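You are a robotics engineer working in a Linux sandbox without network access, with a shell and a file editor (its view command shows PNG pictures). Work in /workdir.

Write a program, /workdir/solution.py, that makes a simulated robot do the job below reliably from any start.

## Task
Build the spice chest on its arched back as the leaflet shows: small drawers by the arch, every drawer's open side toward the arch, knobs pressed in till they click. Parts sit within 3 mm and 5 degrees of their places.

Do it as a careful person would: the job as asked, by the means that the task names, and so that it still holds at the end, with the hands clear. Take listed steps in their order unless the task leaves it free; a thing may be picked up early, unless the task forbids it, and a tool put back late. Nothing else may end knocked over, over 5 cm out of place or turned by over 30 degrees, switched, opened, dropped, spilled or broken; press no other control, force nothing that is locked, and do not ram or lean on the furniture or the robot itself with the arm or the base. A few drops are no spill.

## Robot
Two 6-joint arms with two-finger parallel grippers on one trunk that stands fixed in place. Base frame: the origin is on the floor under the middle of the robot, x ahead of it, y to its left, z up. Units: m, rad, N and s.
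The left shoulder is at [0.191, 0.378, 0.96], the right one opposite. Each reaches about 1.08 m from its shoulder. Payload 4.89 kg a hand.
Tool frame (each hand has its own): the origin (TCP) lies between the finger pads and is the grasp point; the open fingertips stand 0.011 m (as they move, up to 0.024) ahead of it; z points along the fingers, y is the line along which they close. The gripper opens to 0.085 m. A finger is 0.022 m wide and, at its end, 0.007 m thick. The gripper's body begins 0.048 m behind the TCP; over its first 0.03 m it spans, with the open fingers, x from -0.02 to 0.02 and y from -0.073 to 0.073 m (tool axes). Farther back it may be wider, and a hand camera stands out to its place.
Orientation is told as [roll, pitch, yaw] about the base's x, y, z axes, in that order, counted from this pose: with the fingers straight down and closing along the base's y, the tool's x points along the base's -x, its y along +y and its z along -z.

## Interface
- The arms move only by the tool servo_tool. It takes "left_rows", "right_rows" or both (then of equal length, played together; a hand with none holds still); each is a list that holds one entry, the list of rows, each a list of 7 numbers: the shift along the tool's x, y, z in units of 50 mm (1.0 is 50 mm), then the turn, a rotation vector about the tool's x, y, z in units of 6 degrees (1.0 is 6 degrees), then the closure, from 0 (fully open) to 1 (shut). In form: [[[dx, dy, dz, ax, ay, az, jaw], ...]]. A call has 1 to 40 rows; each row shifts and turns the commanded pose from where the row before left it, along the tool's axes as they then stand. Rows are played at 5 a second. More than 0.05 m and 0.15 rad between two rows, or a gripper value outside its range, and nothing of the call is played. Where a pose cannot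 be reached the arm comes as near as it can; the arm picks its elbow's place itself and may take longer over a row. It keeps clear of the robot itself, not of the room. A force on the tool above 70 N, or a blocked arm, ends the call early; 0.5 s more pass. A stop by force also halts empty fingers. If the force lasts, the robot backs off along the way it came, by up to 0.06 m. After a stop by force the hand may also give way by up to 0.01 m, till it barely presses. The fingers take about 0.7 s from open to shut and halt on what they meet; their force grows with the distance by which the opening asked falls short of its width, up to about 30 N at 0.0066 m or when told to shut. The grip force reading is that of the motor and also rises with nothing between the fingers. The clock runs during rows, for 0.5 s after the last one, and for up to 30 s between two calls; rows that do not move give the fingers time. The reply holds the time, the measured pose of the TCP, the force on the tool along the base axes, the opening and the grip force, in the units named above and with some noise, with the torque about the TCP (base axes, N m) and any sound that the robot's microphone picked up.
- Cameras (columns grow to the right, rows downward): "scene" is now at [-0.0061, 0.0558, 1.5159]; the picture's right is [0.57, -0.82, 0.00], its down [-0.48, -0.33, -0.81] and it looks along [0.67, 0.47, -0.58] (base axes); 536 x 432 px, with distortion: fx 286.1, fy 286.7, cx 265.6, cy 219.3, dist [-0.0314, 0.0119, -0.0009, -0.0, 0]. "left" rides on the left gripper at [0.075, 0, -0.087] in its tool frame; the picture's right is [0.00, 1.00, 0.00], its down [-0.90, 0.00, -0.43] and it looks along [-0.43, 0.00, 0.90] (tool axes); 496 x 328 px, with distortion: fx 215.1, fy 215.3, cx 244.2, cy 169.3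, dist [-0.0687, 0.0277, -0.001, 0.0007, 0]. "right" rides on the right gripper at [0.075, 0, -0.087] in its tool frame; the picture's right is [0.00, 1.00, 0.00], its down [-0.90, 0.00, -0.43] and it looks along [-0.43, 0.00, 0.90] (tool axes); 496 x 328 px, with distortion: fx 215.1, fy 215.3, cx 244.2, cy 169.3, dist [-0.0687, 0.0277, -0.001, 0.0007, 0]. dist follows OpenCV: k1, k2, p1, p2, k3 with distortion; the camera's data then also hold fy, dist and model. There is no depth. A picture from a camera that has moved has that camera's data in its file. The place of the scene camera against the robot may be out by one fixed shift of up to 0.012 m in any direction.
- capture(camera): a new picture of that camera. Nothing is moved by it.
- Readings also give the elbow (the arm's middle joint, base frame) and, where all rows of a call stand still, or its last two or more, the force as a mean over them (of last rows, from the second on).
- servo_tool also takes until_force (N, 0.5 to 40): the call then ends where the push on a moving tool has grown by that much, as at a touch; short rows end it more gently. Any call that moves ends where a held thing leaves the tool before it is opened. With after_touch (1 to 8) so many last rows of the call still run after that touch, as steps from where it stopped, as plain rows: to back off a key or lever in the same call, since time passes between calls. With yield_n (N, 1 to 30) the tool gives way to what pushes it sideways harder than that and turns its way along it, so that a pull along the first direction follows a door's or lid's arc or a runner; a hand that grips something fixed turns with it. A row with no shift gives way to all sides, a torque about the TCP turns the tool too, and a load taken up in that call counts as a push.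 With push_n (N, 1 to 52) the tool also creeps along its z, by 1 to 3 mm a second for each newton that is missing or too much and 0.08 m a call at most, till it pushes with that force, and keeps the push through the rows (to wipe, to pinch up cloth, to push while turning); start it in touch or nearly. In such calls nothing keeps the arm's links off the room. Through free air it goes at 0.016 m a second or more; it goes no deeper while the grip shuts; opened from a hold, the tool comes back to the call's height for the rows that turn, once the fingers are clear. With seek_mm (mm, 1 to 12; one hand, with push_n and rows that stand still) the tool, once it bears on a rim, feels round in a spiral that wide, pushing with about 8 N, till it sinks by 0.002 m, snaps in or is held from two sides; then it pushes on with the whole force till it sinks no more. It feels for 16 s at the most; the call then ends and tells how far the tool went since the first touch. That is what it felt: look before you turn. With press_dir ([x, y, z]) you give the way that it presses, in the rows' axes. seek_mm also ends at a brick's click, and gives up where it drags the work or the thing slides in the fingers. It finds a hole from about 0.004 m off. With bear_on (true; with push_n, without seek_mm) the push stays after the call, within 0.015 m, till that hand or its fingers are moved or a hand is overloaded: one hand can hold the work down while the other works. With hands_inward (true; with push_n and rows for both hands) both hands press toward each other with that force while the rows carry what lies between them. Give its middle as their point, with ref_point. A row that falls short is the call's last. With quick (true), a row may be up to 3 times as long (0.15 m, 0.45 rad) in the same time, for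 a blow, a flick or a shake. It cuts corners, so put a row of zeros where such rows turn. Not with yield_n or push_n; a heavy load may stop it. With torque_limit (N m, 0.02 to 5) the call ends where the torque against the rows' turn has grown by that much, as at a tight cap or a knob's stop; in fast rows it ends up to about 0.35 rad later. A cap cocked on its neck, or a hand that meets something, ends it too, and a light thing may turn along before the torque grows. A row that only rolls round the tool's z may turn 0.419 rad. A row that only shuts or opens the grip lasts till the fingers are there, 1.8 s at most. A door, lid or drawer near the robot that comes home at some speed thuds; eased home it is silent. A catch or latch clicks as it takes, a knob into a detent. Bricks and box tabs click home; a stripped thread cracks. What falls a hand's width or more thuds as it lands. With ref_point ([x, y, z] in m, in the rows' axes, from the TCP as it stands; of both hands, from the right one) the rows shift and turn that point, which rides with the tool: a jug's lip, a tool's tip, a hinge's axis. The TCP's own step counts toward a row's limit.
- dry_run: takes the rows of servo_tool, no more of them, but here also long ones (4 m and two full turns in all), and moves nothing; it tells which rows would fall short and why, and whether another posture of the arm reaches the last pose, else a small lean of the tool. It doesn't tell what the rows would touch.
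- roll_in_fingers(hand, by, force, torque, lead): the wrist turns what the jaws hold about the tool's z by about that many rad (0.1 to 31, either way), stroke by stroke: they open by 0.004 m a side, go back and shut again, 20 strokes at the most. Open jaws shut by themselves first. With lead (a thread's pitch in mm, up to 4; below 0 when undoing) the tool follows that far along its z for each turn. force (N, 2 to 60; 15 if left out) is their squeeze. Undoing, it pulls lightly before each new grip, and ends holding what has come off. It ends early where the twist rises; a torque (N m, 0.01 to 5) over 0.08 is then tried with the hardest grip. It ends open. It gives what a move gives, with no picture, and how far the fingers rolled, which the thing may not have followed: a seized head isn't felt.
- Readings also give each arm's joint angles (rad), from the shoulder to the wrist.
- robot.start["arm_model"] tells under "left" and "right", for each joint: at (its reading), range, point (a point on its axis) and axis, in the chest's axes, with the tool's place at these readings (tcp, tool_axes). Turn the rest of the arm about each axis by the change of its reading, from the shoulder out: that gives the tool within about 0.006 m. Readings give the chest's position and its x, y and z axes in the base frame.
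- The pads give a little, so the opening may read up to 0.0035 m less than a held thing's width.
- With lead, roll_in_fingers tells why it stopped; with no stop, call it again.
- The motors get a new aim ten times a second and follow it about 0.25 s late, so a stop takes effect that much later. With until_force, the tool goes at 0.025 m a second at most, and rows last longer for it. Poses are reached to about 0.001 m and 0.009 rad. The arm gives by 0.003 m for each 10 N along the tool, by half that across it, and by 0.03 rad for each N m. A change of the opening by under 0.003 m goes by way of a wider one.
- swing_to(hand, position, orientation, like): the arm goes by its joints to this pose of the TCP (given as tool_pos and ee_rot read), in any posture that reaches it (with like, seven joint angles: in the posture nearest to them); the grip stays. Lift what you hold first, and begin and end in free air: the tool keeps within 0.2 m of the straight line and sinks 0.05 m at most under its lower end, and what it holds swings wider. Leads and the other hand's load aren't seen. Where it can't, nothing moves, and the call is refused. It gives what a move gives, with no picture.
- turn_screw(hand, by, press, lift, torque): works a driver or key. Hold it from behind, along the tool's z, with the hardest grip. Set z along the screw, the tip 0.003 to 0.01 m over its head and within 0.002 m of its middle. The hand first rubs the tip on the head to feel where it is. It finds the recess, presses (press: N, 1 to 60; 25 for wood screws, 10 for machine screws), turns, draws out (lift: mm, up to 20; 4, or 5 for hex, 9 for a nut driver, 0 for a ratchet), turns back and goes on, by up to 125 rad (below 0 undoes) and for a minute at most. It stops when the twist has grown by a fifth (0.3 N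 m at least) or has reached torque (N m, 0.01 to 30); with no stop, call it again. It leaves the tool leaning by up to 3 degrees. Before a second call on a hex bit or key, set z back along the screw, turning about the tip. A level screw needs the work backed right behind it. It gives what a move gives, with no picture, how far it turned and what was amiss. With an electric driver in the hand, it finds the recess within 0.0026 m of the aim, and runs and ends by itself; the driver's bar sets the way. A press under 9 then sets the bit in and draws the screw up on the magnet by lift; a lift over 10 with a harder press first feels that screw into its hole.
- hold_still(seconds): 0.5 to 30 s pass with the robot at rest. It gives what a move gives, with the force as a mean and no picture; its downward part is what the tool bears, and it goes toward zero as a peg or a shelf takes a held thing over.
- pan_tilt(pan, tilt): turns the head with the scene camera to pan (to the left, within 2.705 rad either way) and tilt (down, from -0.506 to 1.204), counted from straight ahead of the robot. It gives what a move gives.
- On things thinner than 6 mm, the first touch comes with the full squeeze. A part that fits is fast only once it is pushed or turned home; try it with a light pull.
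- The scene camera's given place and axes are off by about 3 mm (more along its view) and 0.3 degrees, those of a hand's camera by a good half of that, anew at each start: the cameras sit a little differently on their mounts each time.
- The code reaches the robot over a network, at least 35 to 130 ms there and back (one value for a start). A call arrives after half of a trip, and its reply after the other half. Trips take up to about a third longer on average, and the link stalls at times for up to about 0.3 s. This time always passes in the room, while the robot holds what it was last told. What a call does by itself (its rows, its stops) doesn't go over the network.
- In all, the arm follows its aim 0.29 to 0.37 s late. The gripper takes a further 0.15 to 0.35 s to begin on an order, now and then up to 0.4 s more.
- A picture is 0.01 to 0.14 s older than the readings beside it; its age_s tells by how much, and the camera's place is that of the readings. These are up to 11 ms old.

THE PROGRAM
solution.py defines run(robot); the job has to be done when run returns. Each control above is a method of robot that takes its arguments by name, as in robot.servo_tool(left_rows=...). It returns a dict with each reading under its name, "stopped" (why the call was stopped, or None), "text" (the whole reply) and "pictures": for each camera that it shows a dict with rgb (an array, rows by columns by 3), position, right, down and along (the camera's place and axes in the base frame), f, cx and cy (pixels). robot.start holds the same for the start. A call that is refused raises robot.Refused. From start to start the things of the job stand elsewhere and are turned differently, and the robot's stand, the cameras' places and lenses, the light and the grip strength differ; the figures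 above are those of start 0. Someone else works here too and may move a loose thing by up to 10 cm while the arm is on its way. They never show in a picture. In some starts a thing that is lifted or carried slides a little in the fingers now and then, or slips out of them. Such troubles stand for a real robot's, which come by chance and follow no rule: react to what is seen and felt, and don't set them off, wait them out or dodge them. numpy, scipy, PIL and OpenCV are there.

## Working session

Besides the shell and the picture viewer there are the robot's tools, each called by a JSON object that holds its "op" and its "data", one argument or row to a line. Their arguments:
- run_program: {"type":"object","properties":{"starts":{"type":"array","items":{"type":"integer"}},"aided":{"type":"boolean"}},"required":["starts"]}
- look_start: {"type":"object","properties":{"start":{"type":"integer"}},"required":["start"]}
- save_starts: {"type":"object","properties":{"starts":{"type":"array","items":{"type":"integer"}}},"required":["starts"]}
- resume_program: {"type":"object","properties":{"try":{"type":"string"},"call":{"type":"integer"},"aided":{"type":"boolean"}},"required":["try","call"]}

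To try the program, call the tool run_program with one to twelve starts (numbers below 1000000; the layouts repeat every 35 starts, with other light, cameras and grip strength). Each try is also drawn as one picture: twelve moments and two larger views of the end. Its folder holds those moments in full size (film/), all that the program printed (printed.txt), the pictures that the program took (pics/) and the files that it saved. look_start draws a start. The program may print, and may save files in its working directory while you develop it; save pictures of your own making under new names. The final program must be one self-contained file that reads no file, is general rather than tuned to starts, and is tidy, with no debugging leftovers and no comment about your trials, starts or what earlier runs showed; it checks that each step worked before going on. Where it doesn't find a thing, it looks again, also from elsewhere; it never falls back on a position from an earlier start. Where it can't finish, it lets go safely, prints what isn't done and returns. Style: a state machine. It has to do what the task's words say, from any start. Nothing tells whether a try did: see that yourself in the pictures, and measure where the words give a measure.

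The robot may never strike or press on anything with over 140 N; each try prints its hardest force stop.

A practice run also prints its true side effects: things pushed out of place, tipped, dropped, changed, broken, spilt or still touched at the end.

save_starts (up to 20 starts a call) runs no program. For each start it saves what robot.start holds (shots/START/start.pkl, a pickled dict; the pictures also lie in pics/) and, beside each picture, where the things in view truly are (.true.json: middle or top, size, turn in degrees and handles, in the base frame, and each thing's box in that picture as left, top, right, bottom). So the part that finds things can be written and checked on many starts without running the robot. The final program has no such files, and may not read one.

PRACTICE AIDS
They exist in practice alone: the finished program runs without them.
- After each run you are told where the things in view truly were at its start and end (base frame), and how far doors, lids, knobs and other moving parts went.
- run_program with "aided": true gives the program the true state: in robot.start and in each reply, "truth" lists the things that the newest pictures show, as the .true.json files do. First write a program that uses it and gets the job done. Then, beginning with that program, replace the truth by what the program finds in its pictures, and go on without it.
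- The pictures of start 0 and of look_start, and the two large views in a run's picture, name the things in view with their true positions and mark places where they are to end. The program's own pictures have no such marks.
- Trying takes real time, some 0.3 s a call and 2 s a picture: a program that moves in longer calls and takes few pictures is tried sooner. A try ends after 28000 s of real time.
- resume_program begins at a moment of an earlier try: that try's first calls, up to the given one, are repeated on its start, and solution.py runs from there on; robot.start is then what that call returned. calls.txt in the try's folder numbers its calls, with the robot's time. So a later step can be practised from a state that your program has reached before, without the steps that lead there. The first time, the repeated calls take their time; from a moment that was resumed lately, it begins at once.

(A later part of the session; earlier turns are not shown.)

{"op": "run_program", "data": {
  "starts": [155,156,157,158,159,160,161,162,163,164,165,166]
}}

```text
start 155: the program ran to its end; ended at 863 s after 487 calls; force stops 0; side effects: none; picture: runs/042_start155/film.png
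truly, at the start (base frame, m): arched chest back middle [0.802, 0.062, 0.75], turned -78.0 degrees; chest side middle [0.655, 0.312, 0.781], turned -180.0 degrees; chest side middle [0.7, 0.312, 0.781], turned -180.0 degrees; plain dovetailed board middle [0.745, 0.312, 0.781], turned -90.0 degrees; grooved dovetailed board middle [0.79, 0.312, 0.781], turned -90.0 degrees; chest shelf board middle [0.835, 0.312, 0.781], turned -90.0 degrees; chest divider middle [0.88, 0.357, 0.781], turned 0.0 degrees; chest divider middle [0.88, 0.267, 0.781], turned 0.0 degrees; wide spice drawer middle [0.685, -0.239, 0.775], turned -93.0 degrees; small spice drawer middle [0.786, -0.134, 0.775], turned -83.0 degrees; small spice drawer middle [0.776, -0.218, 0.775], turned 92.0 degrees; small spice drawer middle [0.773, -0.323, 0.775], turned -78.0 degrees; walnut drawer knob middle [0.941, -0.1, 0.755], turned 50.0 degrees; walnut drawer knob middle [0.945, -0.191, 0.755], turned 7.0 degrees; walnut drawer knob middle [0.958, -0.237, 0.755], turned -112.0 degrees; walnut drawer knob middle [0.93, -0.33, 0.755], turned 44.0 degrees
truly, at the end (base frame, m): arched chest back middle [0.8, 0.061, 0.75], turned -78.0 degrees; chest side middle [0.804, -0.041, 0.784], turned 102.0 degrees; chest side middle [0.763, 0.155, 0.784], turned -78.0 degrees; plain dovetailed board middle [0.723, 0.045, 0.784], turned 102.0 degrees; grooved dovetailed board middle [0.844, 0.07, 0.784], turned -78.0 degrees; chest shelf board middle [0.784, 0.057, 0.784], turned -78.0 degrees; chest divider middle [0.807, 0.095, 0.784], turned -78.0 degrees; chest divider middle [0.82, 0.031, 0.784], turned 102.0 degrees; wide spice drawer middle [0.754, 0.051, 0.784], turned -78.0 degrees; small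 spice drawer middle [0.827, 0.0, 0.784], turned -78.0 degrees; small spice drawer middle [0.814, 0.064, 0.784], turned -78.0 degrees; small spice drawer middle [0.8, 0.126, 0.784], turned -78.0 degrees; walnut drawer knob middle [0.827, 0.0, 0.824], turned 40.0 degrees; walnut drawer knob middle [0.814, 0.064, 0.824], turned -2.0 degrees; walnut drawer knob middle [0.754, 0.051, 0.824], turned -122.0 degrees; walnut drawer knob middle [0.8, 0.126, 0.824], turned 14.0 degrees
pick: the fingers did not close on the small drawer
carry: the right arm stopped in row 9 (right hand): the held thing left the tool; the commanded pose is now the measured one
The spice chest is built.

start 156: the program ran to its end; ended at 866 s after 473 calls; force stops 0; side effects: none; picture: runs/042_start156/film.png
truly, at the start (base frame, m): arched chest back middle [0.799, 0.009, 0.75], turned -78.0 degrees; chest side middle [0.655, 0.262, 0.781], turned -180.0 degrees; chest side middle [0.7, 0.262, 0.781], turned -180.0 degrees; plain dovetailed board middle [0.745, 0.262, 0.781], turned -90.0 degrees; grooved dovetailed board middle [0.79, 0.262, 0.781], turned -90.0 degrees; chest shelf board middle [0.835, 0.262, 0.781], turned -90.0 degrees; chest divider middle [0.88, 0.307, 0.781], turned 0.0 degrees; chest divider middle [0.88, 0.217, 0.781], turned 0.0 degrees; wide spice drawer middle [0.656, -0.288, 0.775], turned -103.0 degrees; small spice drawer middle [0.758, -0.161, 0.775], turned -92.0 degrees; small spice drawer middle [0.76, -0.267, 0.775], turned -22.0 degrees; small spice drawer middle [0.816, -0.389, 0.775], turned -100.0 degrees; walnut drawer knob middle [0.943, -0.124, 0.755], turned 97.0 degrees; walnut drawer knob middle [0.895, -0.205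, 0.755], turned 26.0 degrees; walnut drawer knob middle [0.915, -0.277, 0.755], turned 82.0 degrees; walnut drawer knob middle [0.958, -0.331, 0.755], turned -90.0 degrees
truly, at the end (base frame, m): arched chest back middle [0.709, 0.01, 0.75], turned -77.0 degrees; chest side middle [0.715, -0.091, 0.784], turned 103.0 degrees; chest side middle [0.67, 0.103, 0.784], turned -77.0 degrees; plain dovetailed board middle [0.632, -0.009, 0.784], turned -77.0 degrees; grooved dovetailed board middle [0.753, 0.021, 0.784], turned -77.0 degrees; chest shelf board middle [0.692, 0.006, 0.784], turned -77.0 degrees; chest divider middle [0.715, 0.045, 0.784], turned -77.0 degrees; chest divider middle [0.729, -0.019, 0.784], turned 103.0 degrees; wide spice drawer middle [0.662, 0.0, 0.784], turned -77.0 degrees; small spice drawer middle [0.707, 0.077, 0.784], turned -77.0 degrees; small spice drawer middle [0.738, -0.05, 0.784], turned -77.0 degrees; small spice drawer middle [0.723, 0.013, 0.784], turned -77.0 degrees; walnut drawer knob middle [0.723, 0.013, 0.824], turned 88.0 degrees; walnut drawer knob middle [0.707, 0.077, 0.824], turned 17.0 degrees; walnut drawer knob middle [0.738, -0.05, 0.824], turned 72.0 degrees; walnut drawer knob middle [0.662, 0.0, 0.824], turned -98.0 degrees
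The spice chest is built.

start 157: the program ran to its end; ended at 794 s after 438 calls; force stops 0; side effects: none; picture: runs/042_start157/film.png
truly, at the start (base frame, m): arched chest back middle [0.834, 0.003, 0.75], turned 13.0 degrees; chest side middle [0.705, 0.262, 0.781], turned -180.0 degrees; chest side middle [0.75, 0.262, 0.781], turned -180.0 degrees; plain dovetailed board middle [0.795, 0.262, 0.781], turned -90.0 degrees; grooved dovetailed board middle [0.84, 0.262, 0.781], turned -90.0 degrees; chest shelf board middle [0.885, 0.262, 0.781], turned -90.0 degrees; chest divider middle [0.93, 0.307, 0.781], turned 0.0 degrees; chest divider middle [0.93, 0.217, 0.781], turned 0.0 degrees; wide spice drawer middle [0.713, -0.277, 0.775], turned 75.0 degrees; small spice drawer middle [0.84, -0.185, 0.775], turned -21.0 degrees; small spice drawer middle [0.873, -0.266, 0.775], turned 96.0 degrees; small spice drawer middle [0.851, -0.403, 0.775], turned -77.0 degrees; walnut drawer knob middle [0.907, -0.147, 0.755], turned -13.0 degrees; walnut drawer knob middle [0.962, -0.201, 0.767], turned -90.0 degrees; walnut drawer knob middle [1.019, -0.257, 0.755], turned 40.0 degrees; walnut drawer knob middle [0.944, -0.378, 0.755], turned -50.0 degrees
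truly, at the end (base frame, m): arched chest back middle [0.772, 0.02, 0.75], turned 14.0 degrees; chest side middle [0.873, 0.027, 0.784], turned -166.0 degrees; chest side middle [0.679, -0.021, 0.784], turned 14.0 degrees; plain dovetailed board middle [0.791, -0.057, 0.784], turned 14.0 degrees; grooved dovetailed board middle [0.761, 0.064, 0.784], turned 14.0 degrees; chest shelf board middle [0.776, 0.003, 0.784], turned 14.0 degrees; chest divider middle [0.737, 0.025, 0.784], turned -166.0 degrees; chest divider middle [0.8, 0.041, 0.784], turned 14.0 degrees; wide spice drawer middle [0.782, -0.026, 0.784], turned 14.0 degrees; small spice drawer middle [0.705, 0.018, 0.784], turned 14.0 degrees; small spice drawer middle [0.768, 0.032, 0.784], turned 14.0 degrees; small spice drawer middle [0.833, 0.048, 0.784], turned 14.0 degrees; walnut drawer knob middle [0.705, 0.018, 0.824], turned -21.0 degrees; walnut drawer knob middle [0.768, 0.032, 0.824], turned -100.0 degrees; walnut drawer knob middle [0.782, -0.026, 0.824], turned 30.0 degrees; walnut drawer knob middle [0.833, 0.048, 0.824], turned -59.0 degrees
The spice chest is built.

start 158: the program ran to its end; ended at 867 s after 491 calls; force stops 0; side effects: none; picture: runs/042_start158/film.png
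truly, at the start (base frame, m): arched chest back middle [0.808, 0.07, 0.75], turned 3.0 degrees; chest side middle [0.655, 0.362, 0.781], turned -180.0 degrees; chest side middle [0.7, 0.362, 0.781], turned -180.0 degrees; plain dovetailed board middle [0.745, 0.362, 0.781], turned -90.0 degrees; grooved dovetailed board middle [0.79, 0.362, 0.781], turned -90.0 degrees; chest shelf board middle [0.835, 0.362, 0.781], turned -90.0 degrees; chest divider middle [0.88, 0.407, 0.781], turned 0.0 degrees; chest divider middle [0.88, 0.317, 0.781], turned 0.0 degrees; wide spice drawer middle [0.654, -0.168, 0.775], turned -93.0 degrees; small spice drawer middle [0.76, -0.087, 0.775], turned -83.0 degrees; small spice drawer middle [0.762, -0.17, 0.775], turned 84.0 degrees; small spice drawer middle [0.757, -0.287, 0.775], turned -108.0 degrees; walnut drawer knob middle [0.936, -0.077, 0.755], turned -80.0 degrees; walnut drawer knob middle [0.889, -0.121, 0.755], turned 11.0 degrees; walnut drawer knob middle [0.902, -0.172, 0.755], turned -9.0 degrees; walnut drawer knob middle [0.883, -0.24, 0.748], turned -77.0 degrees
truly, at the end (base frame, m): arched chest back middle [0.763, 0.07, 0.75], turned 3.0 degrees; chest side middle [0.864, 0.058, 0.784], turned -177.0 degrees; chest side middle [0.664, 0.047, 0.784], turned 3.0 degrees; plain dovetailed board middle [0.767, -0.01, 0.784], turned -177.0 degrees; grooved dovetailed board middle [0.76, 0.115, 0.784], turned 3.0 degrees; chest shelf board middle [0.764, 0.053, 0.784], turned 3.0 degrees; chest divider middle [0.795, 0.085, 0.784], turned -177.0 degrees; chest divider middle [0.73, 0.082, 0.784], turned 3.0 degrees; wide spice drawer middle [0.766, 0.023, 0.784], turned 3.0 degrees; small spice drawer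 middle [0.828, 0.087, 0.784], turned 3.0 degrees; small spice drawer middle [0.763, 0.083, 0.784], turned 3.0 degrees; small spice drawer middle [0.698, 0.08, 0.784], turned 3.0 degrees; walnut drawer knob middle [0.763, 0.083, 0.824], turned -76.0 degrees; walnut drawer knob middle [0.698, 0.08, 0.824], turned 14.0 degrees; walnut drawer knob middle [0.828, 0.087, 0.824], turned -6.0 degrees; walnut drawer knob middle [0.766, 0.023, 0.824], turned -31.0 degrees
The spice chest is built.

start 159: the program ran to its end; ended at 916 s after 502 calls; force stops 0; side effects: none; picture: runs/042_start159/film.png
truly, at the start (base frame, m): arched chest back middle [0.861, 0.063, 0.75], turned 4.0 degrees; chest side middle [0.705, 0.312, 0.781], turned -180.0 degrees; chest side middle [0.75, 0.312, 0.781], turned -180.0 degrees; plain dovetailed board middle [0.795, 0.312, 0.781], turned -90.0 degrees; grooved dovetailed board middle [0.84, 0.312, 0.781], turned -90.0 degrees; chest shelf board middle [0.885, 0.312, 0.781], turned -90.0 degrees; chest divider middle [0.93, 0.357, 0.781], turned 0.0 degrees; chest divider middle [0.93, 0.267, 0.781], turned 0.0 degrees; wide spice drawer middle [0.694, -0.114, 0.775], turned -84.0 degrees; small spice drawer middle [0.816, -0.135, 0.775], turned -160.0 degrees; small spice drawer middle [0.795, -0.245, 0.775], turned 61.0 degrees; small spice drawer middle [0.777, -0.355, 0.775], turned 173.0 degrees; walnut drawer knob middle [0.949, -0.101, 0.755], turned 52.0 degrees; walnut drawer knob middle [0.989, -0.234, 0.755], turned 36.0 degrees; walnut drawer knob middle [0.962, -0.283, 0.755], turned 31.0 degrees; walnut drawer knob middle [0.94, -0.326, 0.755], turned 20.0 degrees
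truly, at the end (base frame, m): arched chest back middle [0.771, 0.061, 0.75], turned 5.0 degrees; chest side middle [0.872, 0.052, 0.784], turned -175.0 degrees; chest side middle [0.672, 0.036, 0.784], turned 5.0 degrees; plain dovetailed board middle [0.778, -0.018, 0.784], turned 5.0 degrees; grooved dovetailed board middle [0.767, 0.106, 0.784], turned 5.0 degrees; chest shelf board middle [0.772, 0.044, 0.784], turned 5.0 degrees; chest divider middle [0.737, 0.072, 0.784], turned 5.0 degrees; chest divider middle [0.802, 0.077, 0.784], turned -175.0 degrees; wide spice drawer middle [0.775, 0.014, 0.784], turned 5.0 degrees; small spice drawer middle [0.834, 0.079, 0.784], turned 5.0 degrees; small spice drawer middle [0.77, 0.075, 0.784], turned 5.0 degrees; small spice drawer middle [0.705, 0.07, 0.784], turned 5.0 degrees; walnut drawer knob middle [0.834, 0.079, 0.824], turned 35.0 degrees; walnut drawer knob middle [0.775, 0.014, 0.824], turned 42.0 degrees; walnut drawer knob middle [0.77, 0.075, 0.824], turned 36.0 degrees; walnut drawer knob middle [0.705, 0.07, 0.824], turned 26.0 degrees
carry: the left arm stopped in row 11 (left hand): the held thing left the tool; the commanded pose is now the measured one
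pick: the fingers did not close on the small drawer
carry: the right arm stopped in row 8 (right hand): the held thing left the tool; the commanded pose is now the measured one
The spice chest is built.

start 160: the program ran to its end; ended at 920 s after 516 calls; force stops 0; side effects: none; picture: runs/042_start160/film.png
truly, at the start (base frame, m): arched chest back middle [0.877, 0.008, 0.75], turned -87.0 degrees; chest side middle [0.705, 0.262, 0.781], turned -180.0 degrees; chest side middle [0.75, 0.262, 0.781], turned -180.0 degrees; plain dovetailed board middle [0.795, 0.262, 0.781], turned -90.0 degrees; grooved dovetailed board middle [0.84, 0.262, 0.781], turned -90.0 degrees; chest shelf board middle [0.885, 0.262, 0.781], turned -90.0 degrees; chest divider middle [0.93, 0.307, 0.781], turned 0.0 degrees; chest divider middle [0.93, 0.217, 0.781], turned 0.0 degrees; wide spice drawer middle [0.716, -0.195, 0.775], turned 94.0 degrees; small spice drawer middle [0.808, -0.161, 0.775], turned -97.0 degrees; small spice drawer middle [0.803, -0.274, 0.775], turned 107.0 degrees; small spice drawer middle [0.757, -0.387, 0.775], turned 17.0 degrees; walnut drawer knob middle [0.928, -0.135, 0.755], turned 75.0 degrees; walnut drawer knob middle [0.997, -0.268, 0.755], turned -58.0 degrees; walnut drawer knob middle [0.91, -0.283, 0.767], turned -88.0 degrees; walnut drawer knob middle [0.967, -0.363, 0.755], turned -173.0 degrees
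truly, at the end (base frame, m): arched chest back middle [0.757, 0.02, 0.75], turned -87.0 degrees; chest side middle [0.745, -0.081, 0.784], turned 93.0 degrees; chest side middle [0.735, 0.119, 0.784], turned -87.0 degrees; plain dovetailed board middle [0.678, 0.016, 0.784], turned -87.0 degrees; grooved dovetailed board middle [0.802, 0.022, 0.784], turned -87.0 degrees; chest shelf board middle [0.74, 0.02, 0.784], turned -87.0 degrees; chest divider middle [0.769, 0.053, 0.784], turned -88.0 degrees; chest divider middle [0.772, -0.012, 0.784], turned -87.0 degrees; wide spice drawer middle [0.711, 0.018, 0.784], turned -87.0 degrees; small spice drawer middle [0.77, 0.021, 0.784], turned -87.0 degrees; small spice drawer middle [0.774, -0.044, 0.784], turned -87.0 degrees; small spice drawer middle [0.767, 0.085, 0.784], turned -87.0 degrees; walnut drawer knob middle [0.767, 0.085, 0.824], turned 78.0 degrees; walnut drawer knob middle [0.77, 0.021, 0.824], turned -55.0 degrees; walnut drawer knob middle [0.711, 0.018, 0.824], turned -99.0 degrees; walnut drawer knob middle [0.774, -0.044, 0.824], turned -170.0 degrees
carry: the right arm stopped in row 15 (right hand): the held thing left the tool; the commanded pose is now the measured one
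The spice chest is built.

start 161: the program ran to its end; ended at 926 s after 492 calls; force stops 0; side effects: none; picture: runs/042_start161/film.png
truly, at the start (base frame, m): arched chest back middle [0.771, 0.043, 0.75], turned -170.0 degrees; chest side middle [0.655, 0.312, 0.781], turned -180.0 degrees; chest side middle [0.7, 0.312, 0.781], turned -180.0 degrees; plain dovetailed board middle [0.745, 0.312, 0.781], turned -90.0 degrees; grooved dovetailed board middle [0.79, 0.312, 0.781], turned -90.0 degrees; chest shelf board middle [0.835, 0.312, 0.781], turned -90.0 degrees; chest divider middle [0.88, 0.357, 0.781], turned 0.0 degrees; chest divider middle [0.88, 0.267, 0.781], turned 0.0 degrees; wide spice drawer middle [0.642, -0.234, 0.775], turned -90.0 degrees; small spice drawer middle [0.722, -0.117, 0.775], turned -92.0 degrees; small spice drawer middle [0.751, -0.215, 0.775], turned 63.0 degrees; small spice drawer middle [0.901, -0.393, 0.775], turned -3.0 degrees; walnut drawer knob middle [0.938, -0.143, 0.755], turned -1.0 degrees; walnut drawer knob middle [0.848, -0.177, 0.767], turned -88.0 degrees; walnut drawer knob middle [0.914, -0.264, 0.755], turned -149.0 degrees; walnut drawer knob middle [0.945, -0.304, 0.755], turned -22.0 degrees
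truly, at the end (base frame, m): arched chest back middle [0.772, 0.042, 0.75], turned -171.0 degrees; chest side middle [0.671, 0.043, 0.784], turned 9.0 degrees; chest side middle [0.868, 0.076, 0.784], turned -171.0 degrees; plain dovetailed board middle [0.759, 0.121, 0.784], turned -170.0 degrees; grooved dovetailed board middle [0.78, -0.002, 0.784], turned -171.0 degrees; chest shelf board middle [0.769, 0.059, 0.784], turned -171.0 degrees; chest divider middle [0.807, 0.034, 0.784], turned -171.0 degrees; chest divider middle [0.742, 0.023, 0.784], turned 10.0 degrees; wide spice drawer middle [0.764, 0.09, 0.784], turned -171.0 degrees; small spice drawer middle [0.839, 0.039, 0.784], turned -171.0 degrees; small spice drawer middle [0.71, 0.018, 0.784], turned -171.0 degrees; small spice drawer middle [0.774, 0.029, 0.784], turned -170.0 degrees; walnut drawer knob middle [0.774, 0.029, 0.824], turned 9.0 degrees; walnut drawer knob middle [0.839, 0.039, 0.824], turned -78.0 degrees; walnut drawer knob middle [0.71, 0.018, 0.824], turned -139.0 degrees; walnut drawer knob middle [0.764, 0.09, 0.824], turned -14.0 degrees
pick: the fingers met something on their way to the small drawer
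The spice chest is built.

start 162: the program ran to its end; ended at 780 s after 438 calls; force stops 0; side effects: none; picture: runs/042_start162/film.png
truly, at the start (base frame, m): arched chest back middle [0.807, 0.055, 0.75], turned 68.0 degrees; chest side middle [0.655, 0.312, 0.781], turned -180.0 degrees; chest side middle [0.7, 0.312, 0.781], turned -180.0 degrees; plain dovetailed board middle [0.745, 0.312, 0.781], turned -90.0 degrees; grooved dovetailed board middle [0.79, 0.312, 0.781], turned -90.0 degrees; chest shelf board middle [0.835, 0.312, 0.781], turned -90.0 degrees; chest divider middle [0.88, 0.357, 0.781], turned 0.0 degrees; chest divider middle [0.88, 0.267, 0.781], turned 0.0 degrees; wide spice drawer middle [0.632, -0.184, 0.775], turned -89.0 degrees; small spice drawer middle [0.712, -0.138, 0.775], turned -77.0 degrees; small spice drawer middle [0.761, -0.245, 0.775], turned 82.0 degrees; small spice drawer middle [0.737, -0.416, 0.775], turned -18.0 degrees; walnut drawer knob middle [0.949, -0.151, 0.755], turned 14.0 degrees; walnut drawer knob middle [0.84, -0.225, 0.767], turned -98.0 degrees; walnut drawer knob middle [0.91, -0.292, 0.755], turned 137.0 degrees
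truly, at the end (base frame, m): arched chest back middle [0.747, 0.055, 0.75], turned 68.0 degrees; chest side middle [0.8, 0.142, 0.784], turned -112.0 degrees; chest side middle [0.726, -0.045, 0.784], turned 68.0 degrees; plain dovetailed board middle [0.821, 0.025, 0.784], turned -111.0 degrees; grooved dovetailed board middle [0.705, 0.071, 0.784], turned 68.0 degrees; chest shelf board middle [0.763, 0.048, 0.784], turned 68.0 degrees; chest divider middle [0.723, 0.029, 0.784], turned -112.0 degrees; chest divider middle [0.747, 0.09, 0.784], turned 68.0 degrees; wide spice drawer middle [0.791, 0.037, 0.784], turned 68.0 degrees; small spice drawer middle [0.712, -0.001, 0.784], turned 68.0 degrees; small spice drawer middle [0.735, 0.06, 0.784], turned 69.0 degrees; small spice drawer middle [0.759, 0.121, 0.784], turned 68.0 degrees; walnut drawer knob middle [0.791, 0.037, 0.824], turned 15.0 degrees; walnut drawer knob middle [0.759, 0.121, 0.824], turned -86.0 degrees; walnut drawer knob middle [0.712, -0.001, 0.824], turned -97.0 degrees; walnut drawer knob middle [0.735, 0.06, 0.824], turned 138.0 degrees
The spice chest is built.

start 163: the program ran to its end; ended at 817 s after 465 calls; force stops 0; side effects: none; picture: runs/042_start163/film.png
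truly, at the start (base frame, m): arched chest back middle [0.874, 0.014, 0.75], turned -30.0 degrees; chest side middle [0.705, 0.262, 0.781], turned -180.0 degrees; chest side middle [0.75, 0.262, 0.781], turned -180.0 degrees; plain dovetailed board middle [0.795, 0.262, 0.781], turned -90.0 degrees; grooved dovetailed board middle [0.84, 0.262, 0.781], turned -90.0 degrees; chest shelf board middle [0.885, 0.262, 0.781], turned -90.0 degrees; chest divider middle [0.93, 0.307, 0.781], turned 0.0 degrees; chest divider middle [0.93, 0.217, 0.781], turned 0.0 degrees; wide spice drawer middle [0.706, -0.283, 0.775], turned -93.0 degrees; small spice drawer middle [0.804, -0.178, 0.775], turned -99.0 degrees; small spice drawer middle [0.828, -0.293, 0.775], turned -142.0 degrees; small spice drawer middle [0.822, -0.425, 0.775], turned 155.0 degrees; walnut drawer knob middle [0.987, -0.178, 0.755], turned -165.0 degrees; walnut drawer knob middle [0.859, -0.207, 0.748], turned 94.0 degrees; walnut drawer knob middle [0.98, -0.263, 0.755], turned 155.0 degrees; walnut drawer knob middle [0.956, -0.31, 0.755], turned 43.0 degrees
truly, at the end (base frame, m): arched chest back middle [0.794, 0.014, 0.75], turned -30.0 degrees; chest side middle [0.873, -0.051, 0.784], turned 150.0 degrees; chest side middle [0.699, 0.049, 0.784], turned -30.0 degrees; plain dovetailed board middle [0.755, -0.055, 0.784], turned 150.0 degrees; grooved dovetailed board middle [0.816, 0.053, 0.784], turned -30.0 degrees; chest shelf board middle [0.785, -0.001, 0.784], turned -30.0 degrees; chest divider middle [0.829, 0.009, 0.784], turned -30.0 degrees; chest divider middle [0.772, 0.042, 0.784], turned 150.0 degrees; wide spice drawer middle [0.77, -0.027, 0.784], turned -30.0 degrees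; small spice drawer middle [0.744, 0.058, 0.784], turned -30.0 degrees; small spice drawer middle [0.799, 0.026, 0.784], turned -30.0 degrees; small spice drawer middle [0.857, -0.006, 0.784], turned -30.0 degrees; walnut drawer knob middle [0.77, -0.027, 0.824], turned -170.0 degrees; walnut drawer knob middle [0.744, 0.058, 0.824], turned 53.0 degrees; walnut drawer knob middle [0.799, 0.026, 0.824], turned 146.0 degrees; walnut drawer knob middle [0.857, -0.006, 0.824], turned 35.0 degrees
The spice chest is built.

start 164: the program ran to its end; ended at 789 s after 430 calls; force stops 0; side effects: none; picture: runs/042_start164/film.png
truly, at the start (base frame, m): arched chest back middle [0.793, -0.031, 0.75], turned -99.0 degrees; chest side middle [0.655, 0.212, 0.781], turned -180.0 degrees; chest side middle [0.7, 0.212, 0.781], turned -180.0 degrees; plain dovetailed board middle [0.745, 0.212, 0.781], turned -90.0 degrees; grooved dovetailed board middle [0.79, 0.212, 0.781], turned -90.0 degrees; chest shelf board middle [0.835, 0.212, 0.781], turned -90.0 degrees; chest divider middle [0.88, 0.257, 0.781], turned 0.0 degrees; chest divider middle [0.88, 0.167, 0.781], turned 0.0 degrees; wide spice drawer middle [0.66, -0.373, 0.775], turned -109.0 degrees; small spice drawer middle [0.651, -0.216, 0.775], turned -72.0 degrees; small spice drawer middle [0.774, -0.341, 0.775], turned -73.0 degrees; small spice drawer middle [0.811, -0.469, 0.775], turned -160.0 degrees; walnut drawer knob middle [0.816, -0.277, 0.755], turned -134.0 degrees; walnut drawer knob middle [0.936, -0.293, 0.755], turned 30.0 degrees; walnut drawer knob middle [0.89, -0.34, 0.755], turned 152.0 degrees; walnut drawer knob middle [0.907, -0.393, 0.755], turned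 118.0 degrees
truly, at the end (base frame, m): arched chest back middle [0.75, -0.046, 0.75], turned -99.0 degrees; chest side middle [0.717, -0.142, 0.784], turned 81.0 degrees; chest side middle [0.749, 0.056, 0.784], turned -99.0 degrees; plain dovetailed board middle [0.672, -0.034, 0.784], turned -99.0 degrees; grooved dovetailed board middle [0.794, -0.054, 0.784], turned -99.0 degrees; chest shelf board middle [0.733, -0.044, 0.784], turned -99.0 degrees; chest divider middle [0.769, -0.016, 0.784], turned -99.0 degrees; chest divider middle [0.758, -0.081, 0.784], turned 81.0 degrees; wide spice drawer middle [0.703, -0.038, 0.784], turned -99.0 degrees; small spice drawer middle [0.774, 0.016, 0.784], turned -99.0 degrees; small spice drawer middle [0.752, -0.113, 0.784], turned -99.0 degrees; small spice drawer middle [0.764, -0.048, 0.784], turned -99.0 degrees; walnut drawer knob middle [0.774, 0.016, 0.824], turned -143.0 degrees; walnut drawer knob middle [0.703, -0.038, 0.824], turned 22.0 degrees; walnut drawer knob middle [0.752, -0.113, 0.824], turned 143.0 degrees; walnut drawer knob middle [0.764, -0.048, 0.824], turned 108.0 degrees
The spice chest is built.

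start 165: the program ran to its end; ended at 880 s after 468 calls; force stops 0; side effects: none; picture: runs/042_start165/film.png
truly, at the start (base frame, m): arched chest back middle [0.761, 0.101, 0.75], turned 12.0 degrees; chest side middle [0.655, 0.362, 0.781], turned -180.0 degrees; chest side middle [0.7, 0.362, 0.781], turned -180.0 degrees; plain dovetailed board middle [0.745, 0.362, 0.781], turned -90.0 degrees; grooved dovetailed board middle [0.79, 0.362, 0.781], turned -90.0 degrees; chest shelf board middle [0.835, 0.362, 0.781], turned -90.0 degrees; chest divider middle [0.88, 0.407, 0.781], turned 0.0 degrees; chest divider middle [0.88, 0.317, 0.781], turned 0.0 degrees; wide spice drawer middle [0.669, -0.139, 0.775], turned -81.0 degrees; small spice drawer middle [0.767, -0.074, 0.775], turned -88.0 degrees; small spice drawer middle [0.768, -0.204, 0.775], turned 112.0 degrees; small spice drawer middle [0.741, -0.283, 0.775], turned 175.0 degrees; walnut drawer knob middle [0.951, -0.062, 0.755], turned -140.0 degrees; walnut drawer knob middle [0.892, -0.1, 0.755], turned 21.0 degrees; walnut drawer knob middle [0.911, -0.158, 0.755], turned 33.0 degrees; walnut drawer knob middle [0.872, -0.293, 0.755], turned -127.0 degrees
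truly, at the end (base frame, m): arched chest back middle [0.76, 0.1, 0.75], turned 11.0 degrees; chest side middle [0.861, 0.103, 0.784], turned -169.0 degrees; chest side middle [0.665, 0.064, 0.784], turned 11.0 degrees; plain dovetailed board middle [0.775, 0.022, 0.784], turned 11.0 degrees; grooved dovetailed board middle [0.75, 0.144, 0.784], turned 11.0 degrees; chest shelf board middle [0.763, 0.083, 0.784], turned 12.0 degrees; chest divider middle [0.724, 0.107, 0.784], turned -169.0 degrees; chest divider middle [0.789, 0.12, 0.784], turned 12.0 degrees; wide spice drawer middle [0.769, 0.053, 0.784], turned 12.0 degrees; small spice drawer middle [0.821, 0.127, 0.784], turned 12.0 degrees; small spice drawer middle [0.756, 0.114, 0.784], turned 11.0 degrees; small spice drawer middle [0.693, 0.1, 0.784], turned 12.0 degrees; walnut drawer knob middle [0.769, 0.053, 0.824], turned -150.0 degrees; walnut drawer knob middle [0.821, 0.127, 0.824], turned 54.0 degrees; walnut drawer knob middle [0.756, 0.114, 0.824], turned 23.0 degrees; walnut drawer knob middle [0.693, 0.1, 0.824], turned -138.0 degrees
The spice chest is built.

start 166: the program ran to its end; ended at 916 s after 521 calls; force stops 0; side effects: none; picture: runs/042_start166/film.png
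truly, at the start (base frame, m): arched chest back middle [0.776, 0.022, 0.75], turned 14.0 degrees; chest side middle [0.655, 0.262, 0.781], turned -180.0 degrees; chest side middle [0.7, 0.262, 0.781], turned -180.0 degrees; plain dovetailed board middle [0.745, 0.262, 0.781], turned -90.0 degrees; grooved dovetailed board middle [0.79, 0.262, 0.781], turned -90.0 degrees; chest shelf board middle [0.835, 0.262, 0.781], turned -90.0 degrees; chest divider middle [0.88, 0.307, 0.781], turned 0.0 degrees; chest divider middle [0.88, 0.217, 0.781], turned 0.0 degrees; wide spice drawer middle [0.664, -0.312, 0.775], turned -91.0 degrees; small spice drawer middle [0.77, -0.157, 0.775], turned -114.0 degrees; small spice drawer middle [0.744, -0.251, 0.775], turned 108.0 degrees; small spice drawer middle [0.762, -0.428, 0.775], turned 77.0 degrees; walnut drawer knob middle [0.894, -0.135, 0.755], turned 108.0 degrees; walnut drawer knob middle [0.908, -0.247, 0.755], turned 92.0 degrees; walnut drawer knob middle [0.962, -0.286, 0.755], turned -75.0 degrees; walnut drawer knob middle [0.958, -0.333, 0.755], turned -52.0 degrees
truly, at the end (base frame, m): arched chest back middle [0.708, 0.03, 0.75], turned 6.0 degrees; chest side middle [0.809, 0.023, 0.784], turned -174.0 degrees; chest side middle [0.61, 0.003, 0.784], turned 6.0 degrees; plain dovetailed board middle [0.716, -0.049, 0.784], turned 6.0 degrees; grooved dovetailed board middle [0.703, 0.075, 0.784], turned 6.0 degrees; chest shelf board middle [0.709, 0.013, 0.784], turned 6.0 degrees; chest divider middle [0.739, 0.047, 0.784], turned -174.0 degrees; chest divider middle [0.674, 0.04, 0.784], turned 6.0 degrees; wide spice drawer middle [0.712, -0.016, 0.784], turned 6.0 degrees; small spice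 drawer middle [0.707, 0.044, 0.784], turned 6.0 degrees; small spice drawer middle [0.642, 0.037, 0.784], turned 6.0 degrees; small spice drawer middle [0.771, 0.05, 0.784], turned 6.0 degrees; walnut drawer knob middle [0.642, 0.037, 0.824], turned 113.0 degrees; walnut drawer knob middle [0.712, -0.016, 0.824], turned 152.0 degrees; walnut drawer knob middle [0.707, 0.044, 0.824], turned -70.0 degrees; walnut drawer knob middle [0.771, 0.05, 0.824], turned -47.0 degrees
draw_near: the arched back is no longer where it was
carry: the right arm stopped in row 10 (right hand): the held thing left the tool; the commanded pose is now the measured one
The spice chest is built.
```

```bash
cd /workdir; for s in 155 159 161; do echo "== $s"; grep -n -B12 -A14 '^!! pick' runs/042_start$s/log.txt | cut -c1-210; done
```

```text
== 155
415-  #257 capture left
416-  #258 capture right
417-   sits small dr -0.8 [0.8 -0.6 -0.9]mm [-3 3 -1]mrad sup 0.77 169 chest 0.81
418->> choose small drawer cpu34
419->> select small drawer cpu34
420->> pick small drawer cpu34
421-  #259 t461.6 r600 Rx14 [0.7766,-0.2181,0.8708] [-0.002,0.007,-1.547] F[0.2,0.7,0.2] w0.0681   
422-  #260 capture right
423-  #261 t463.0 r602 Rx3 [0.7757,-0.2178,0.8381] [-0.003,-0.005,-1.536] F[0.1,0.6,0.0] w0.0681   
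424-  #262 t464.5 r602 Rx4 [0.7772,-0.2188,0.8185] [-0.003,0.003,-1.545] F[-1.0,-0.2,0.9] w0.0681 {'until_force': 8}  
425-  #263 t465.4 r603 Rx1 [0.7762,-0.2185,0.819] [0.007,0.004,-1.536] F[-0.3,0.0,-0.5] w0.0681   
426-  #264 t467.6 r604 Rx2 [0.7762,-0.2185,0.8189] [0.007,0.004,-1.536] F[-0.13,-0.08,-0.15] w0.0   
427:!! pick: the fingers did not close on the small drawer
428->> recover small drawer cpu34
429-  #265 t469.1 r605 Rx2 [0.7762,-0.2185,0.8189] [0.007,0.004,-1.536] F[-0.04,0.13,-0.15] w0.013   
430-  #266 t471.0 r606 Rx6 [0.7762,-0.2184,0.8735] [0.007,0.004,-1.536] F[-0.1,0.2,-0.8] w0.013   
431->> choose small drawer cpu34
432->> survey small drawer cpu34
433-  #267 t474.3 r608 Rx13 [0.7264,-0.2167,0.9261] [-0.002,-0.429,-0.023] F[-0.1,-0.4,0.0] w0.0849   
434-  #268 capture right
435-  #269 t476.5 r610 Rx7 [0.7758,-0.2169,0.9372] [0.002,-0.072,0.672] F[-0.7,0.3,-0.8] w0.0849   
436-  #270 capture right
437-  #271 t478.8 r612 Rx7 [0.7673,-0.2699,0.9281] [-0.009,-0.436,1.373] F[0.0,-0.5,-0.5] w0.0849   
438-  #272 capture right
439-   found small drawer (747.4 -277.8 774.4) yaw 84.80 tilt 0.08
440-   orient flip False [   0.   -190.44 -179.18   -1.87] (747.4 -277.8 774.4) yaw 84.80 tilt 0.08
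441-   found knob (945.4 -191.3 754.7) yaw -0.20 tilt 0.00
== 159
471->> check small drawer cpu29
472-  #286 capture left
473-  #287 capture right
474-   sits small dr -1.0 [0.9 0.5 -1.1]mm [0 -3 -3]mrad sup 0.75 169 chest 0.86
475->> choose small drawer cpu29
476->> select small drawer cpu29
477->> pick small drawer cpu30
478-  #288 t532.7 r617 Rx17 [0.7919,-0.2514,0.8689] [0.002,-0.143,1.07] F[-0.8,0.2,-0.7] w0.0679   
479-  #289 capture right
480-  #290 t534.2 r620 Rx3 [0.7921,-0.2494,0.8373] [0.002,-0.143,1.063] F[0.0,0.6,-0.2] w0.0678   
481-  #291 t535.8 r620 Rx4 [0.7944,-0.2466,0.8181] [0.002,-0.143,1.054] F[-0.4,-0.4,0.2] w0.0678 {'until_force': 8}  
482-  #292 t537.9 r622 Rx2 [0.7943,-0.2468,0.818] [0.002,-0.143,1.054] F[-0.13,0.09,0.15] w0.0   
483:!! pick: the fingers did not close on the small drawer
484->> recover small drawer cpu30
485-  #293 t539.4 r622 Rx2 [0.7943,-0.2468,0.818] [0.002,-0.143,1.054] F[-0.33,0.12,-0.08] w0.0129   
486-  #294 t541.4 r624 Rx6 [0.7922,-0.2503,0.8735] [0.002,-0.143,1.054] F[0.5,-0.3,1.0] w0.0129   
487->> choose small drawer cpu30
488->> survey small drawer cpu30
489-  #295 t544.2 r625 Rx10 [0.744,-0.2407,0.926] [-0.002,-0.435,-0.061] F[-0.1,0.5,-0.9] w0.0853   
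490-  #296 capture right
491-  #297 t546.4 r628 Rx7 [0.7973,-0.2438,0.9365] [-0.002,-0.077,0.632] F[1.2,-0.7,0.8] w0.0853   
492-  #298 capture right
493-  #299 t548.7 r630 Rx7 [0.7836,-0.2937,0.9269] [0.0,-0.429,1.337] F[-1.1,-0.4,0.9] w0.0853   
494-  #300 capture right
495-   found small drawer (839.5 -310.4 774.0) yaw 58.08 tilt 0.07
496-   orient flip False [   0.   -110.47 -112.46  -15.12] (839.5 -310.4 774.0) yaw 58.08 tilt 0.07
497->> choose small drawer cpu31
== 161
443-  #278 t520.3 r650 Lx5 [0.8384,0.0404,0.886] [0.005,-0.005,-1.407] F[-0.9,-0.6,0.6] w0.068   
444->> check small drawer cpu57
445-  #279 capture left
446-  #280 capture right
447-   sits small dr -1.2 [-0.8 0.4 -1.2]mm [2 0 -1]mrad sup 0.73 171 chest 0.77
448->> choose small drawer cpu57
449->> select small drawer cpu57
450->> pick small drawer cpu57
451-  #281 t524.8 r655 Rx16 [0.75,-0.2152,0.8702] [-0.002,-0.003,-0.461] F[0.3,-0.1,0.1] w0.0746   
452-  #282 capture right
453-  #283 t526.3 r658 Rx3 [0.7522,-0.2143,0.8373] [0.0,-0.003,-0.459] F[0.3,0.4,-0.1] w0.0746   
454-  #284 t528.1 r659 Rx4 [0.7527,-0.2144,0.8243] [0.002,0.003,-0.468] F[0.5,-0.5,2.5] w0.0746 {'until_force': 8} stopped in row 4 (right hand): the force on the tool changed by as much as was asked; the comma
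455:!! pick: the fingers met something on their way to the small drawer
456->> recover small drawer cpu57
457-  #285 t529.7 r660 Rx2 [0.7512,-0.2141,0.8236] [0.002,0.003,-0.468] F[-0.2,0.07,0.49] w0.0851   
458-  #286 t531.7 r661 Rx6 [0.7524,-0.2151,0.8783] [0.002,0.003,-0.468] F[-0.2,0.1,-0.3] w0.0851   
459->> choose small drawer cpu57
460->> survey small drawer cpu57
461-  #287 t533.6 r662 Rx6 [0.6999,-0.2142,0.9282] [-0.005,-0.427,-0.009] F[0.1,0.1,0.8] w0.0851   
462-  #288 capture right
463-  #289 t536.0 r664 Rx7 [0.7534,-0.2136,0.9361] [0.002,-0.077,0.682] F[0.7,0.9,0.3] w0.0851   
464-  #290 capture right
465-  #291 t538.3 r666 Rx7 [0.7429,-0.2656,0.927] [-0.002,-0.431,1.389] F[1.3,0.3,0.2] w0.0851   
466-  #292 capture right
467-   found small drawer (754.9 -150.3 774.6) yaw 63.89 tilt 0.03
468-   orient flip False [   0.   -110.55 -123.15   -0.69] (754.9 -150.3 774.6) yaw 63.89 tilt 0.03
469-   found knob (945.2 -304.2 754.9) yaw 1.07 tilt 0.00
```

```bash
cd /workdir && cat dev/see.py; sed -n 1,80p dev/off.py
```

```text
# see.py run scale cols n1 n2 ... : overlay believed parts (state at next capture if n ends with +)
exec(open('/workdir/dev/off.py').read())
rig=open_run(sys.argv[1]); sc=float(sys.argv[2]); ims=[]; ns=caps(rig)
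for a in sys.argv[4:]:
    n=int(a.rstrip('-')); v=getview(rig,n); b=getbench(rig,v)
    ims.append(overlay(v,[] if a.endswith('-') else b.parts,sc=sc,mask=not a.endswith('-')))
sheet(ims,int(sys.argv[3]))
"""offline helpers: load program modules and saved views"""
import glob,pickle,time,sys,os
os.environ['OPENBLAS_NUM_THREADS']='1'
for f in sorted(glob.glob('/workdir/dev/src/*.py')): exec(compile(open(f).read(),f,'exec'))
np.set_printoptions(precision=2,suppress=True,linewidth=170)
def log(*a): print(*a)
class Fake:
    Refused=Exception
def rundir(run): return glob.glob(f'/workdir/runs/*{run}')[-1]
def open_run(run):
    r=Fake(); r.start=pickle.load(open(rundir(run)+'/first.pkl','rb')); rig=Rig(r); rig.dir=rundir(run)
    f=rig.dir+'/cast.pkl'
    if not os.path.exists(f):
        import re
        L=open(rig.dir+'/log.txt').read(); m=re.search(r'>> calibrate.*?>> survey.*?#(\d+) capture',L,re.S); c=[np.zeros(3)]*2
        if m:
            ns=[int(n) for n in re.findall(r'#(\d+) capture',m.group(0))]; vs=[getview(rig,n,False) for n in ns[:-1]]; b=getbench(rig,getview(rig,ns[-1]))
            c=[colour_cast([v for v in vs if v.arm is a],b.back) for a in rig.arms]; rig.readings=r.start
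        pickle.dump(c,open(f,'wb'))
    rig.left.cast,rig.right.cast=pickle.load(open(f,'rb')); rig.left.mount=rig.right.mount=np.eye(4)
    return rig
def caps(rig): return [int(os.path.basename(f)[1:-4]) for f in sorted(glob.glob(rig.dir+'/c[0-9]*.pkl'))]
def getview(rig,n,mounts=True):
    d=pickle.load(open(f'{rig.dir}/c{n:03d}.pkl','rb')); p=d['picture']; p['rgb']=cv2.imread(f'{rig.dir}/c{n:03d}.png')[...,::-1].copy()
    rig.readings=d['last']
    if mounts: rig.left.mount,rig.right.mount=d['mounts']
    v=View(p,getattr(rig,d['camera'],None),rig.left.boxes()+rig.right.boxes()); v.d=d; v.n=n; return v
def overlay(v,parts,sc=2,blockers=(),crop=None,mask=True):
    im=cv2.resize(np.asarray(v.rgb).astype(np.uint8)[...,::-1],None,fx=sc,fy=sc,interpolation=cv2.INTER_CUBIC)
    if mask:
        cs,_=cv2.findContours(cv2.resize(v.free.astype(np.uint8),None,fx=sc,fy=sc,interpolation=0),cv2.RETR_LIST,1); cv2.drawContours(im,cs,-1,(255,0,255),1)
    for p in parts:
        P,uv,n,inw=visible_edges(p,v,boxes_of(parts,p)+list(blockers))
        if not len(P): continue
        o,c=find_edges(v,p.shape.material,uv,n,inw,1.5)
        for u,a,b in zip((uv+.5)*sc-.5,o,c): cv2.circle(im,tuple((u*16).round().astype(int)),12,(0,255,0) if abs(a)<.9 and b>.25 else (255,0,0),-1,cv2.LINE_AA,4)
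    if crop is not None:
        c,r=crop; u=((v.project(np.asarray(c))+.5)*sc); im=cv2.getRectSubPix(im,(r,r),tuple(map(float,u)))
    if v.arm: im=im[::-1,::-1].copy()
    cv2.putText(im,str(v.n),(3,14),0,.5,(0,255,255)); return im
def sheet(ims,cols,out='/workdir/v/a.png'):
    H=max(i.shape[0] for i in ims);W=max(i.shape[1] for i in ims)
    ims=[cv2.copyMakeBorder(i,0,H-i.shape[0],0,W-i.shape[1],0) for i in ims]
    while len(ims)%cols: ims.append(np.zeros_like(ims[0]))
    cv2.imwrite(out,np.vstack([np.hstack(ims[k:k+cols]) for k in range(0,len(ims),cols)]))
def show(T): return '(%.1f %.1f %.1f) yaw %.2f tilt %.2f'%(*(T[:3,3]*1e3),np.degrees(heading(T[:3,0])),np.degrees(angle_between(T[:3,2],UP)))
def dev6(A,B):
    D=inv(A)@B; return '[%.1f %.1f %.1f]mm [%.0f %.0f %.0f]mrad'%(*(D[:3,3]*1e3),*(rotvec(D)*1e3))
SH={s.name:s for s in BOARDS+DRAWERS+(BACK,BLOCK,KNOB)}
def getbench(rig,v):
    b=Bench(rig); st=v.d['state']; b.frame=st['frame']
    if isinstance(st['fixtures'],tuple): b.rack,b.outline,b.unseen=st['fixtures']
    b.parts=[Part(SH[n],T) for n,T,c in st['parts']]
    for p,(n,T,c) in zip(b.parts,st['parts']):
        if c: p.ride(b.back if c=='back' else getattr(rig,c))
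    return b
class _U(pickle.Unpickler):
    def persistent_load(s,i): return s.robot if i[0]=='robot' else globals()[i[1]] if i[0]=='cls' else SH[i[1]]
def getjob(path,robot=None):
    u=_U(open(path,'rb')); u.robot=robot or Fake(); j=u.load()
    for a in j.rig.arms: vars(a).setdefault('cast',np.zeros(3))
    vars(j).setdefault('clicked',set()); vars(j).setdefault('vain_searches',0)
    return j

def wrap(angle): return (angle + np.pi) % (2 * np.pi) - np.pi
```

```bash
cd /workdir && cat dev/src/50_fitting.py; grep -n "def best_fit" -A28 dev/src/70_finding.py
```

```text
# --------------------------------------------------------------------------------------
# Fitting the parts' edges to pictures.
# --------------------------------------------------------------------------------------

EDGE_NOISE = 1.0  # pixels
VIEW_SPREAD = np.diag(np.repeat([0.3 * MM, 0.001], 3))
MOUNT_SPREAD = np.diag(np.repeat([3 * MM, 0.005], 3))


def visible_edges(part, view, blockers):
    """The part's edge samples that show clearly: points, pixels, normals, inward signs."""
    edges = part.shape.edges_from(local(part.T, view.eye)) @ part.T[:3, :3].T
    points = edges[:, 0] + part.p
    uv = view.project(points)
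    facing = np.einsum("nfk,nk->nf", edges[:, (2, 4)], unit(view.eye - points)) > 0
    faint = facing.all(1) & ((edges[:, 2] * edges[:, 4]).sum(1) > 0.8)
    keep = facing.any(1) & ~faint & (uv > 6).all(1) & (uv < view.size - 7).all(1)
    edges, points, uv, facing = edges[keep], points[keep], uv[keep], facing[keep]
    if not len(points):
        return points, uv, uv, np.zeros(0)
    along = view.project(points + MM * edges[:, 1]) - uv
    normal = unit(along)[:, ::-1] * (1, -1)
    across = view.project(points[:, None] + edges[:, (3, 5)]) - uv[:, None]
    breadth = np.einsum("nfk,nk->nf", across, normal) * facing
    sliver = ((np.abs(breadth) > 0.3) & (np.abs(breadth) < 2.2)).any(1)
    widest = breadth[np.arange(len(uv)), np.abs(breadth).argmax(1)]
    end_on = np.abs((edges[:, 1] * unit(view.eye - points)).sum(1)) > 0.95
    blockers = list(blockers) + part.boxes * (part.shape is not KNOB)
    keep = ~sliver & ~end_on & (sample(view.free, uv) > 0.99) & ~hidden(view.eye, points, blockers)
    return points[keep], uv[keep], normal[keep], np.sign(widest[keep])


def find_edges(view, material, uv, normal, inward, reach):
    """How far along each normal the picture's edge lies, and how clear it is (0 to 1)."""
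    steps = np.arange(-reach - 2, reach + 2.1, 0.5)
    line = uv[:, None] + steps[:, None] * normal[:, None]
    aside = 0.6 * normal[:, None, ::-1] * (1, -1)
    profile = sum(sample(view.linear, line + s * aside, cv2.INTER_CUBIC) for s in (-1, 1)) / 2
    slope = norm(profile[:, 2:] - profile[:, :-2])
    level = np.maximum(profile, 0) + 0.004
    contrast = norm((level[:, 6:] - level[:, :-6]) / (level[:, 6:] + level[:, :-6]))
    before, here, after = slope[:, 1:-3], slope[:, 2:-2], slope[:, 3:-1]
    behind = line[:, 3:-3] + 2 * (inward[:, None] * normal)[:, None]
    wood = sample(view.maps[material], behind)
    clear = ramp(contrast, 0.07, 0.35) * (0.25 + 0.75 * wood) * ((here >= before) & (here > after))
    best = np.arange(len(uv)), (clear * np.exp(-0.5 * (steps[3:-3] / reach) ** 2)).argmax(1)
    bend = np.minimum(before[best] - 2 * here[best] + after[best], -1e-9)
    return steps[3:-3][best[1]] + np.clip(0.25 * (before[best] - after[best]) / bend, -0.5, 0.5), clear[best]


def small_motion(v):
    return pose(v[:3], turn(v[3:]))


def fit(loose, views, fixed=(), blockers=(), reaches=(5, 3, 1.5, 1.5), calibrate=()):
    """Moves parts till their edges lie on those in the pictures.

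    `loose` maps each part to how far it may be off. `fixed` parts steady the pictures and
    their carriers. The cameras of the arms in `calibrate` are refitted as well.
    """
    parts = list(loose) + list(fixed)
    spreads = {**loose, **dict.fromkeys(views, VIEW_SPREAD), **dict.fromkeys(calibrate, MOUNT_SPREAD)}
    column = {thing: np.arange(6 * i, 6 * i + 6) for i, thing in enumerate(spreads)}
    total = np.zeros(6 * len(spreads))
    for reach in reaches:
        terms = []
        for view, part in itertools.product(views, parts):
            points, uv, normal, inward = visible_edges(part, view, [*blockers, *boxes_of(parts, part)])
            if len(points) < 4:
                continue
            q = local(view.T, points)
            pull = np.einsum("nak,nk->na", view.pixels(q[:, None] + 1e-5 * np.eye(3)) - uv[:, None], normal) / 1e-5
            slopes = dict.fromkeys((view, view.arm), -np.hstack([pull, np.cross(q, pull)]))
            pull = pull @ view.T[:3, :3].T
            for body in loose.keys() & {part, part.carrier}:
                slopes[body] = np.hstack([pull, np.cross(points - body.p, pull)])
            things = [thing for thing in slopes if thing in column]
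            terms.append((np.concatenate([column[thing] for thing in things]),
                          np.hstack([slopes[thing] @ spreads[thing] for thing in things]),
                          *find_edges(view, part.shape.material, uv, normal, inward, reach)))
        change = np.zeros(len(total))
        for scale in (1, 0.5, 0.3, 0.25):
            H, b = np.eye(len(total)), -total
            for own, J, offset, clear in terms:
                weight = clear / (1 + ((J @ change[own] - offset) / (scale * reach)) ** 2) ** 2 / EDGE_NOISE ** 2
                H[np.ix_(own, own)] += (J.T * weight) @ J
                b[own] += J.T @ (weight * offset)
            change = np.linalg.solve(H, b)
        for part in loose:
            total[column[part]] += change[column[part]]
            part.T = pose(part.p) @ small_motion(loose[part] @ change[column[part]]) @ pose(-part.p) @ part.T
        for arm in calibrate:
            total[column[arm]] += change[column[arm]]
            arm.mount = arm.mount @ small_motion(MOUNT_SPREAD @ change[column[arm]])


class Support(namedtuple("Support", "share count")):
    """The share of a part's visible edge samples that the pictures bear out, and their number."""

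    @property
    def score(self):
        return (self.share - 0.45) * self.count


def support(part, views, blockers=()):
    hits = []
    for view in views:
        points, uv, normal, inward = visible_edges(part, view, blockers)
        if len(points):
            offset, clear = find_edges(view, part.shape.material, uv, normal, inward, 1.5)
            hits += list(ramp(clear, 0, 0.5) * ramp(-np.abs(offset), -1.5, -0.5))
    return Support(float(sum(hits) / (len(hits) + 3)), len(hits))


def on_bench(shift=0.02, lift=1.5 * MM, tilt=0.004):
    """How far a part that stands on something level may be off."""
    return np.diag([shift, shift, lift, tilt, tilt, 10 * shift])


def anyhow():
    """How far a part that lies or leans in any way may be off."""
    return on_bench(0.02, 0.02, 0.2)


def in_hand(arm):
    """How far a part between two flat pads may be off."""
    R = arm.T[:3, :3]
    return block_diag(R, R) @ np.diag([3 * MM, 0.4 * MM, 3 * MM, 0.01, 0.05, 0.008])


311:def best_fit(part, poses, spread, views, blockers):
312-    """The support and the pose of the best fit from these poses; the first is kept unless another is clearly better."""
313-    best, seen = best_match(part.shape, poses[:1], spread, views, blockers, (2.5, 1.5))
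314-    to_beat = seen.score + 3 + 0.02 * seen.count
315-
316-    def consider(starts, reaches):
317-        nonlocal best, seen, to_beat
318-        other, other_seen = best_match(part.shape, starts, spread, views, blockers, reaches)
319-        if other_seen.score > to_beat:
320-            best, seen, to_beat = other, other_seen, other_seen.score
321-
322-    for T in poses:
323-        consider([T], (7, 3.5, 1.5))
324-        if seen.share > SURE:
325-            break
326-    consider(near_misses(part.shape, best.T, views), (3, 1.5))
327-    if seen.share < CLEAN:
328-        consider([slid_along(part.shape, best.T, views, blockers)], (3, 1.5))
329-    return seen, best.T
330-
331-
332-def fit_cameras(rig, back, views):
333-    """Fits the back and the hand cameras' places together, from several heights. Gives the best support."""
334-    rated = []
335-    for lift in (0, 3, -3, 6, -6, 0):
336-        back.T = flat_pose(*back.p + UP * lift * MM, heading(back.T[:3, 0]))
337-        rig.left.mount = rig.right.mount = np.eye(4)
338-        fit({back: on_bench(lift=0.01, tilt=0.001)}, views, reaches=(8, 5, 3, 1.5, 5, 3, 1.5, 1.5), calibrate=rig.arms)
339-        rated.append((support(back, views), back.T, rig.left.mount, rig.right.mount))
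```

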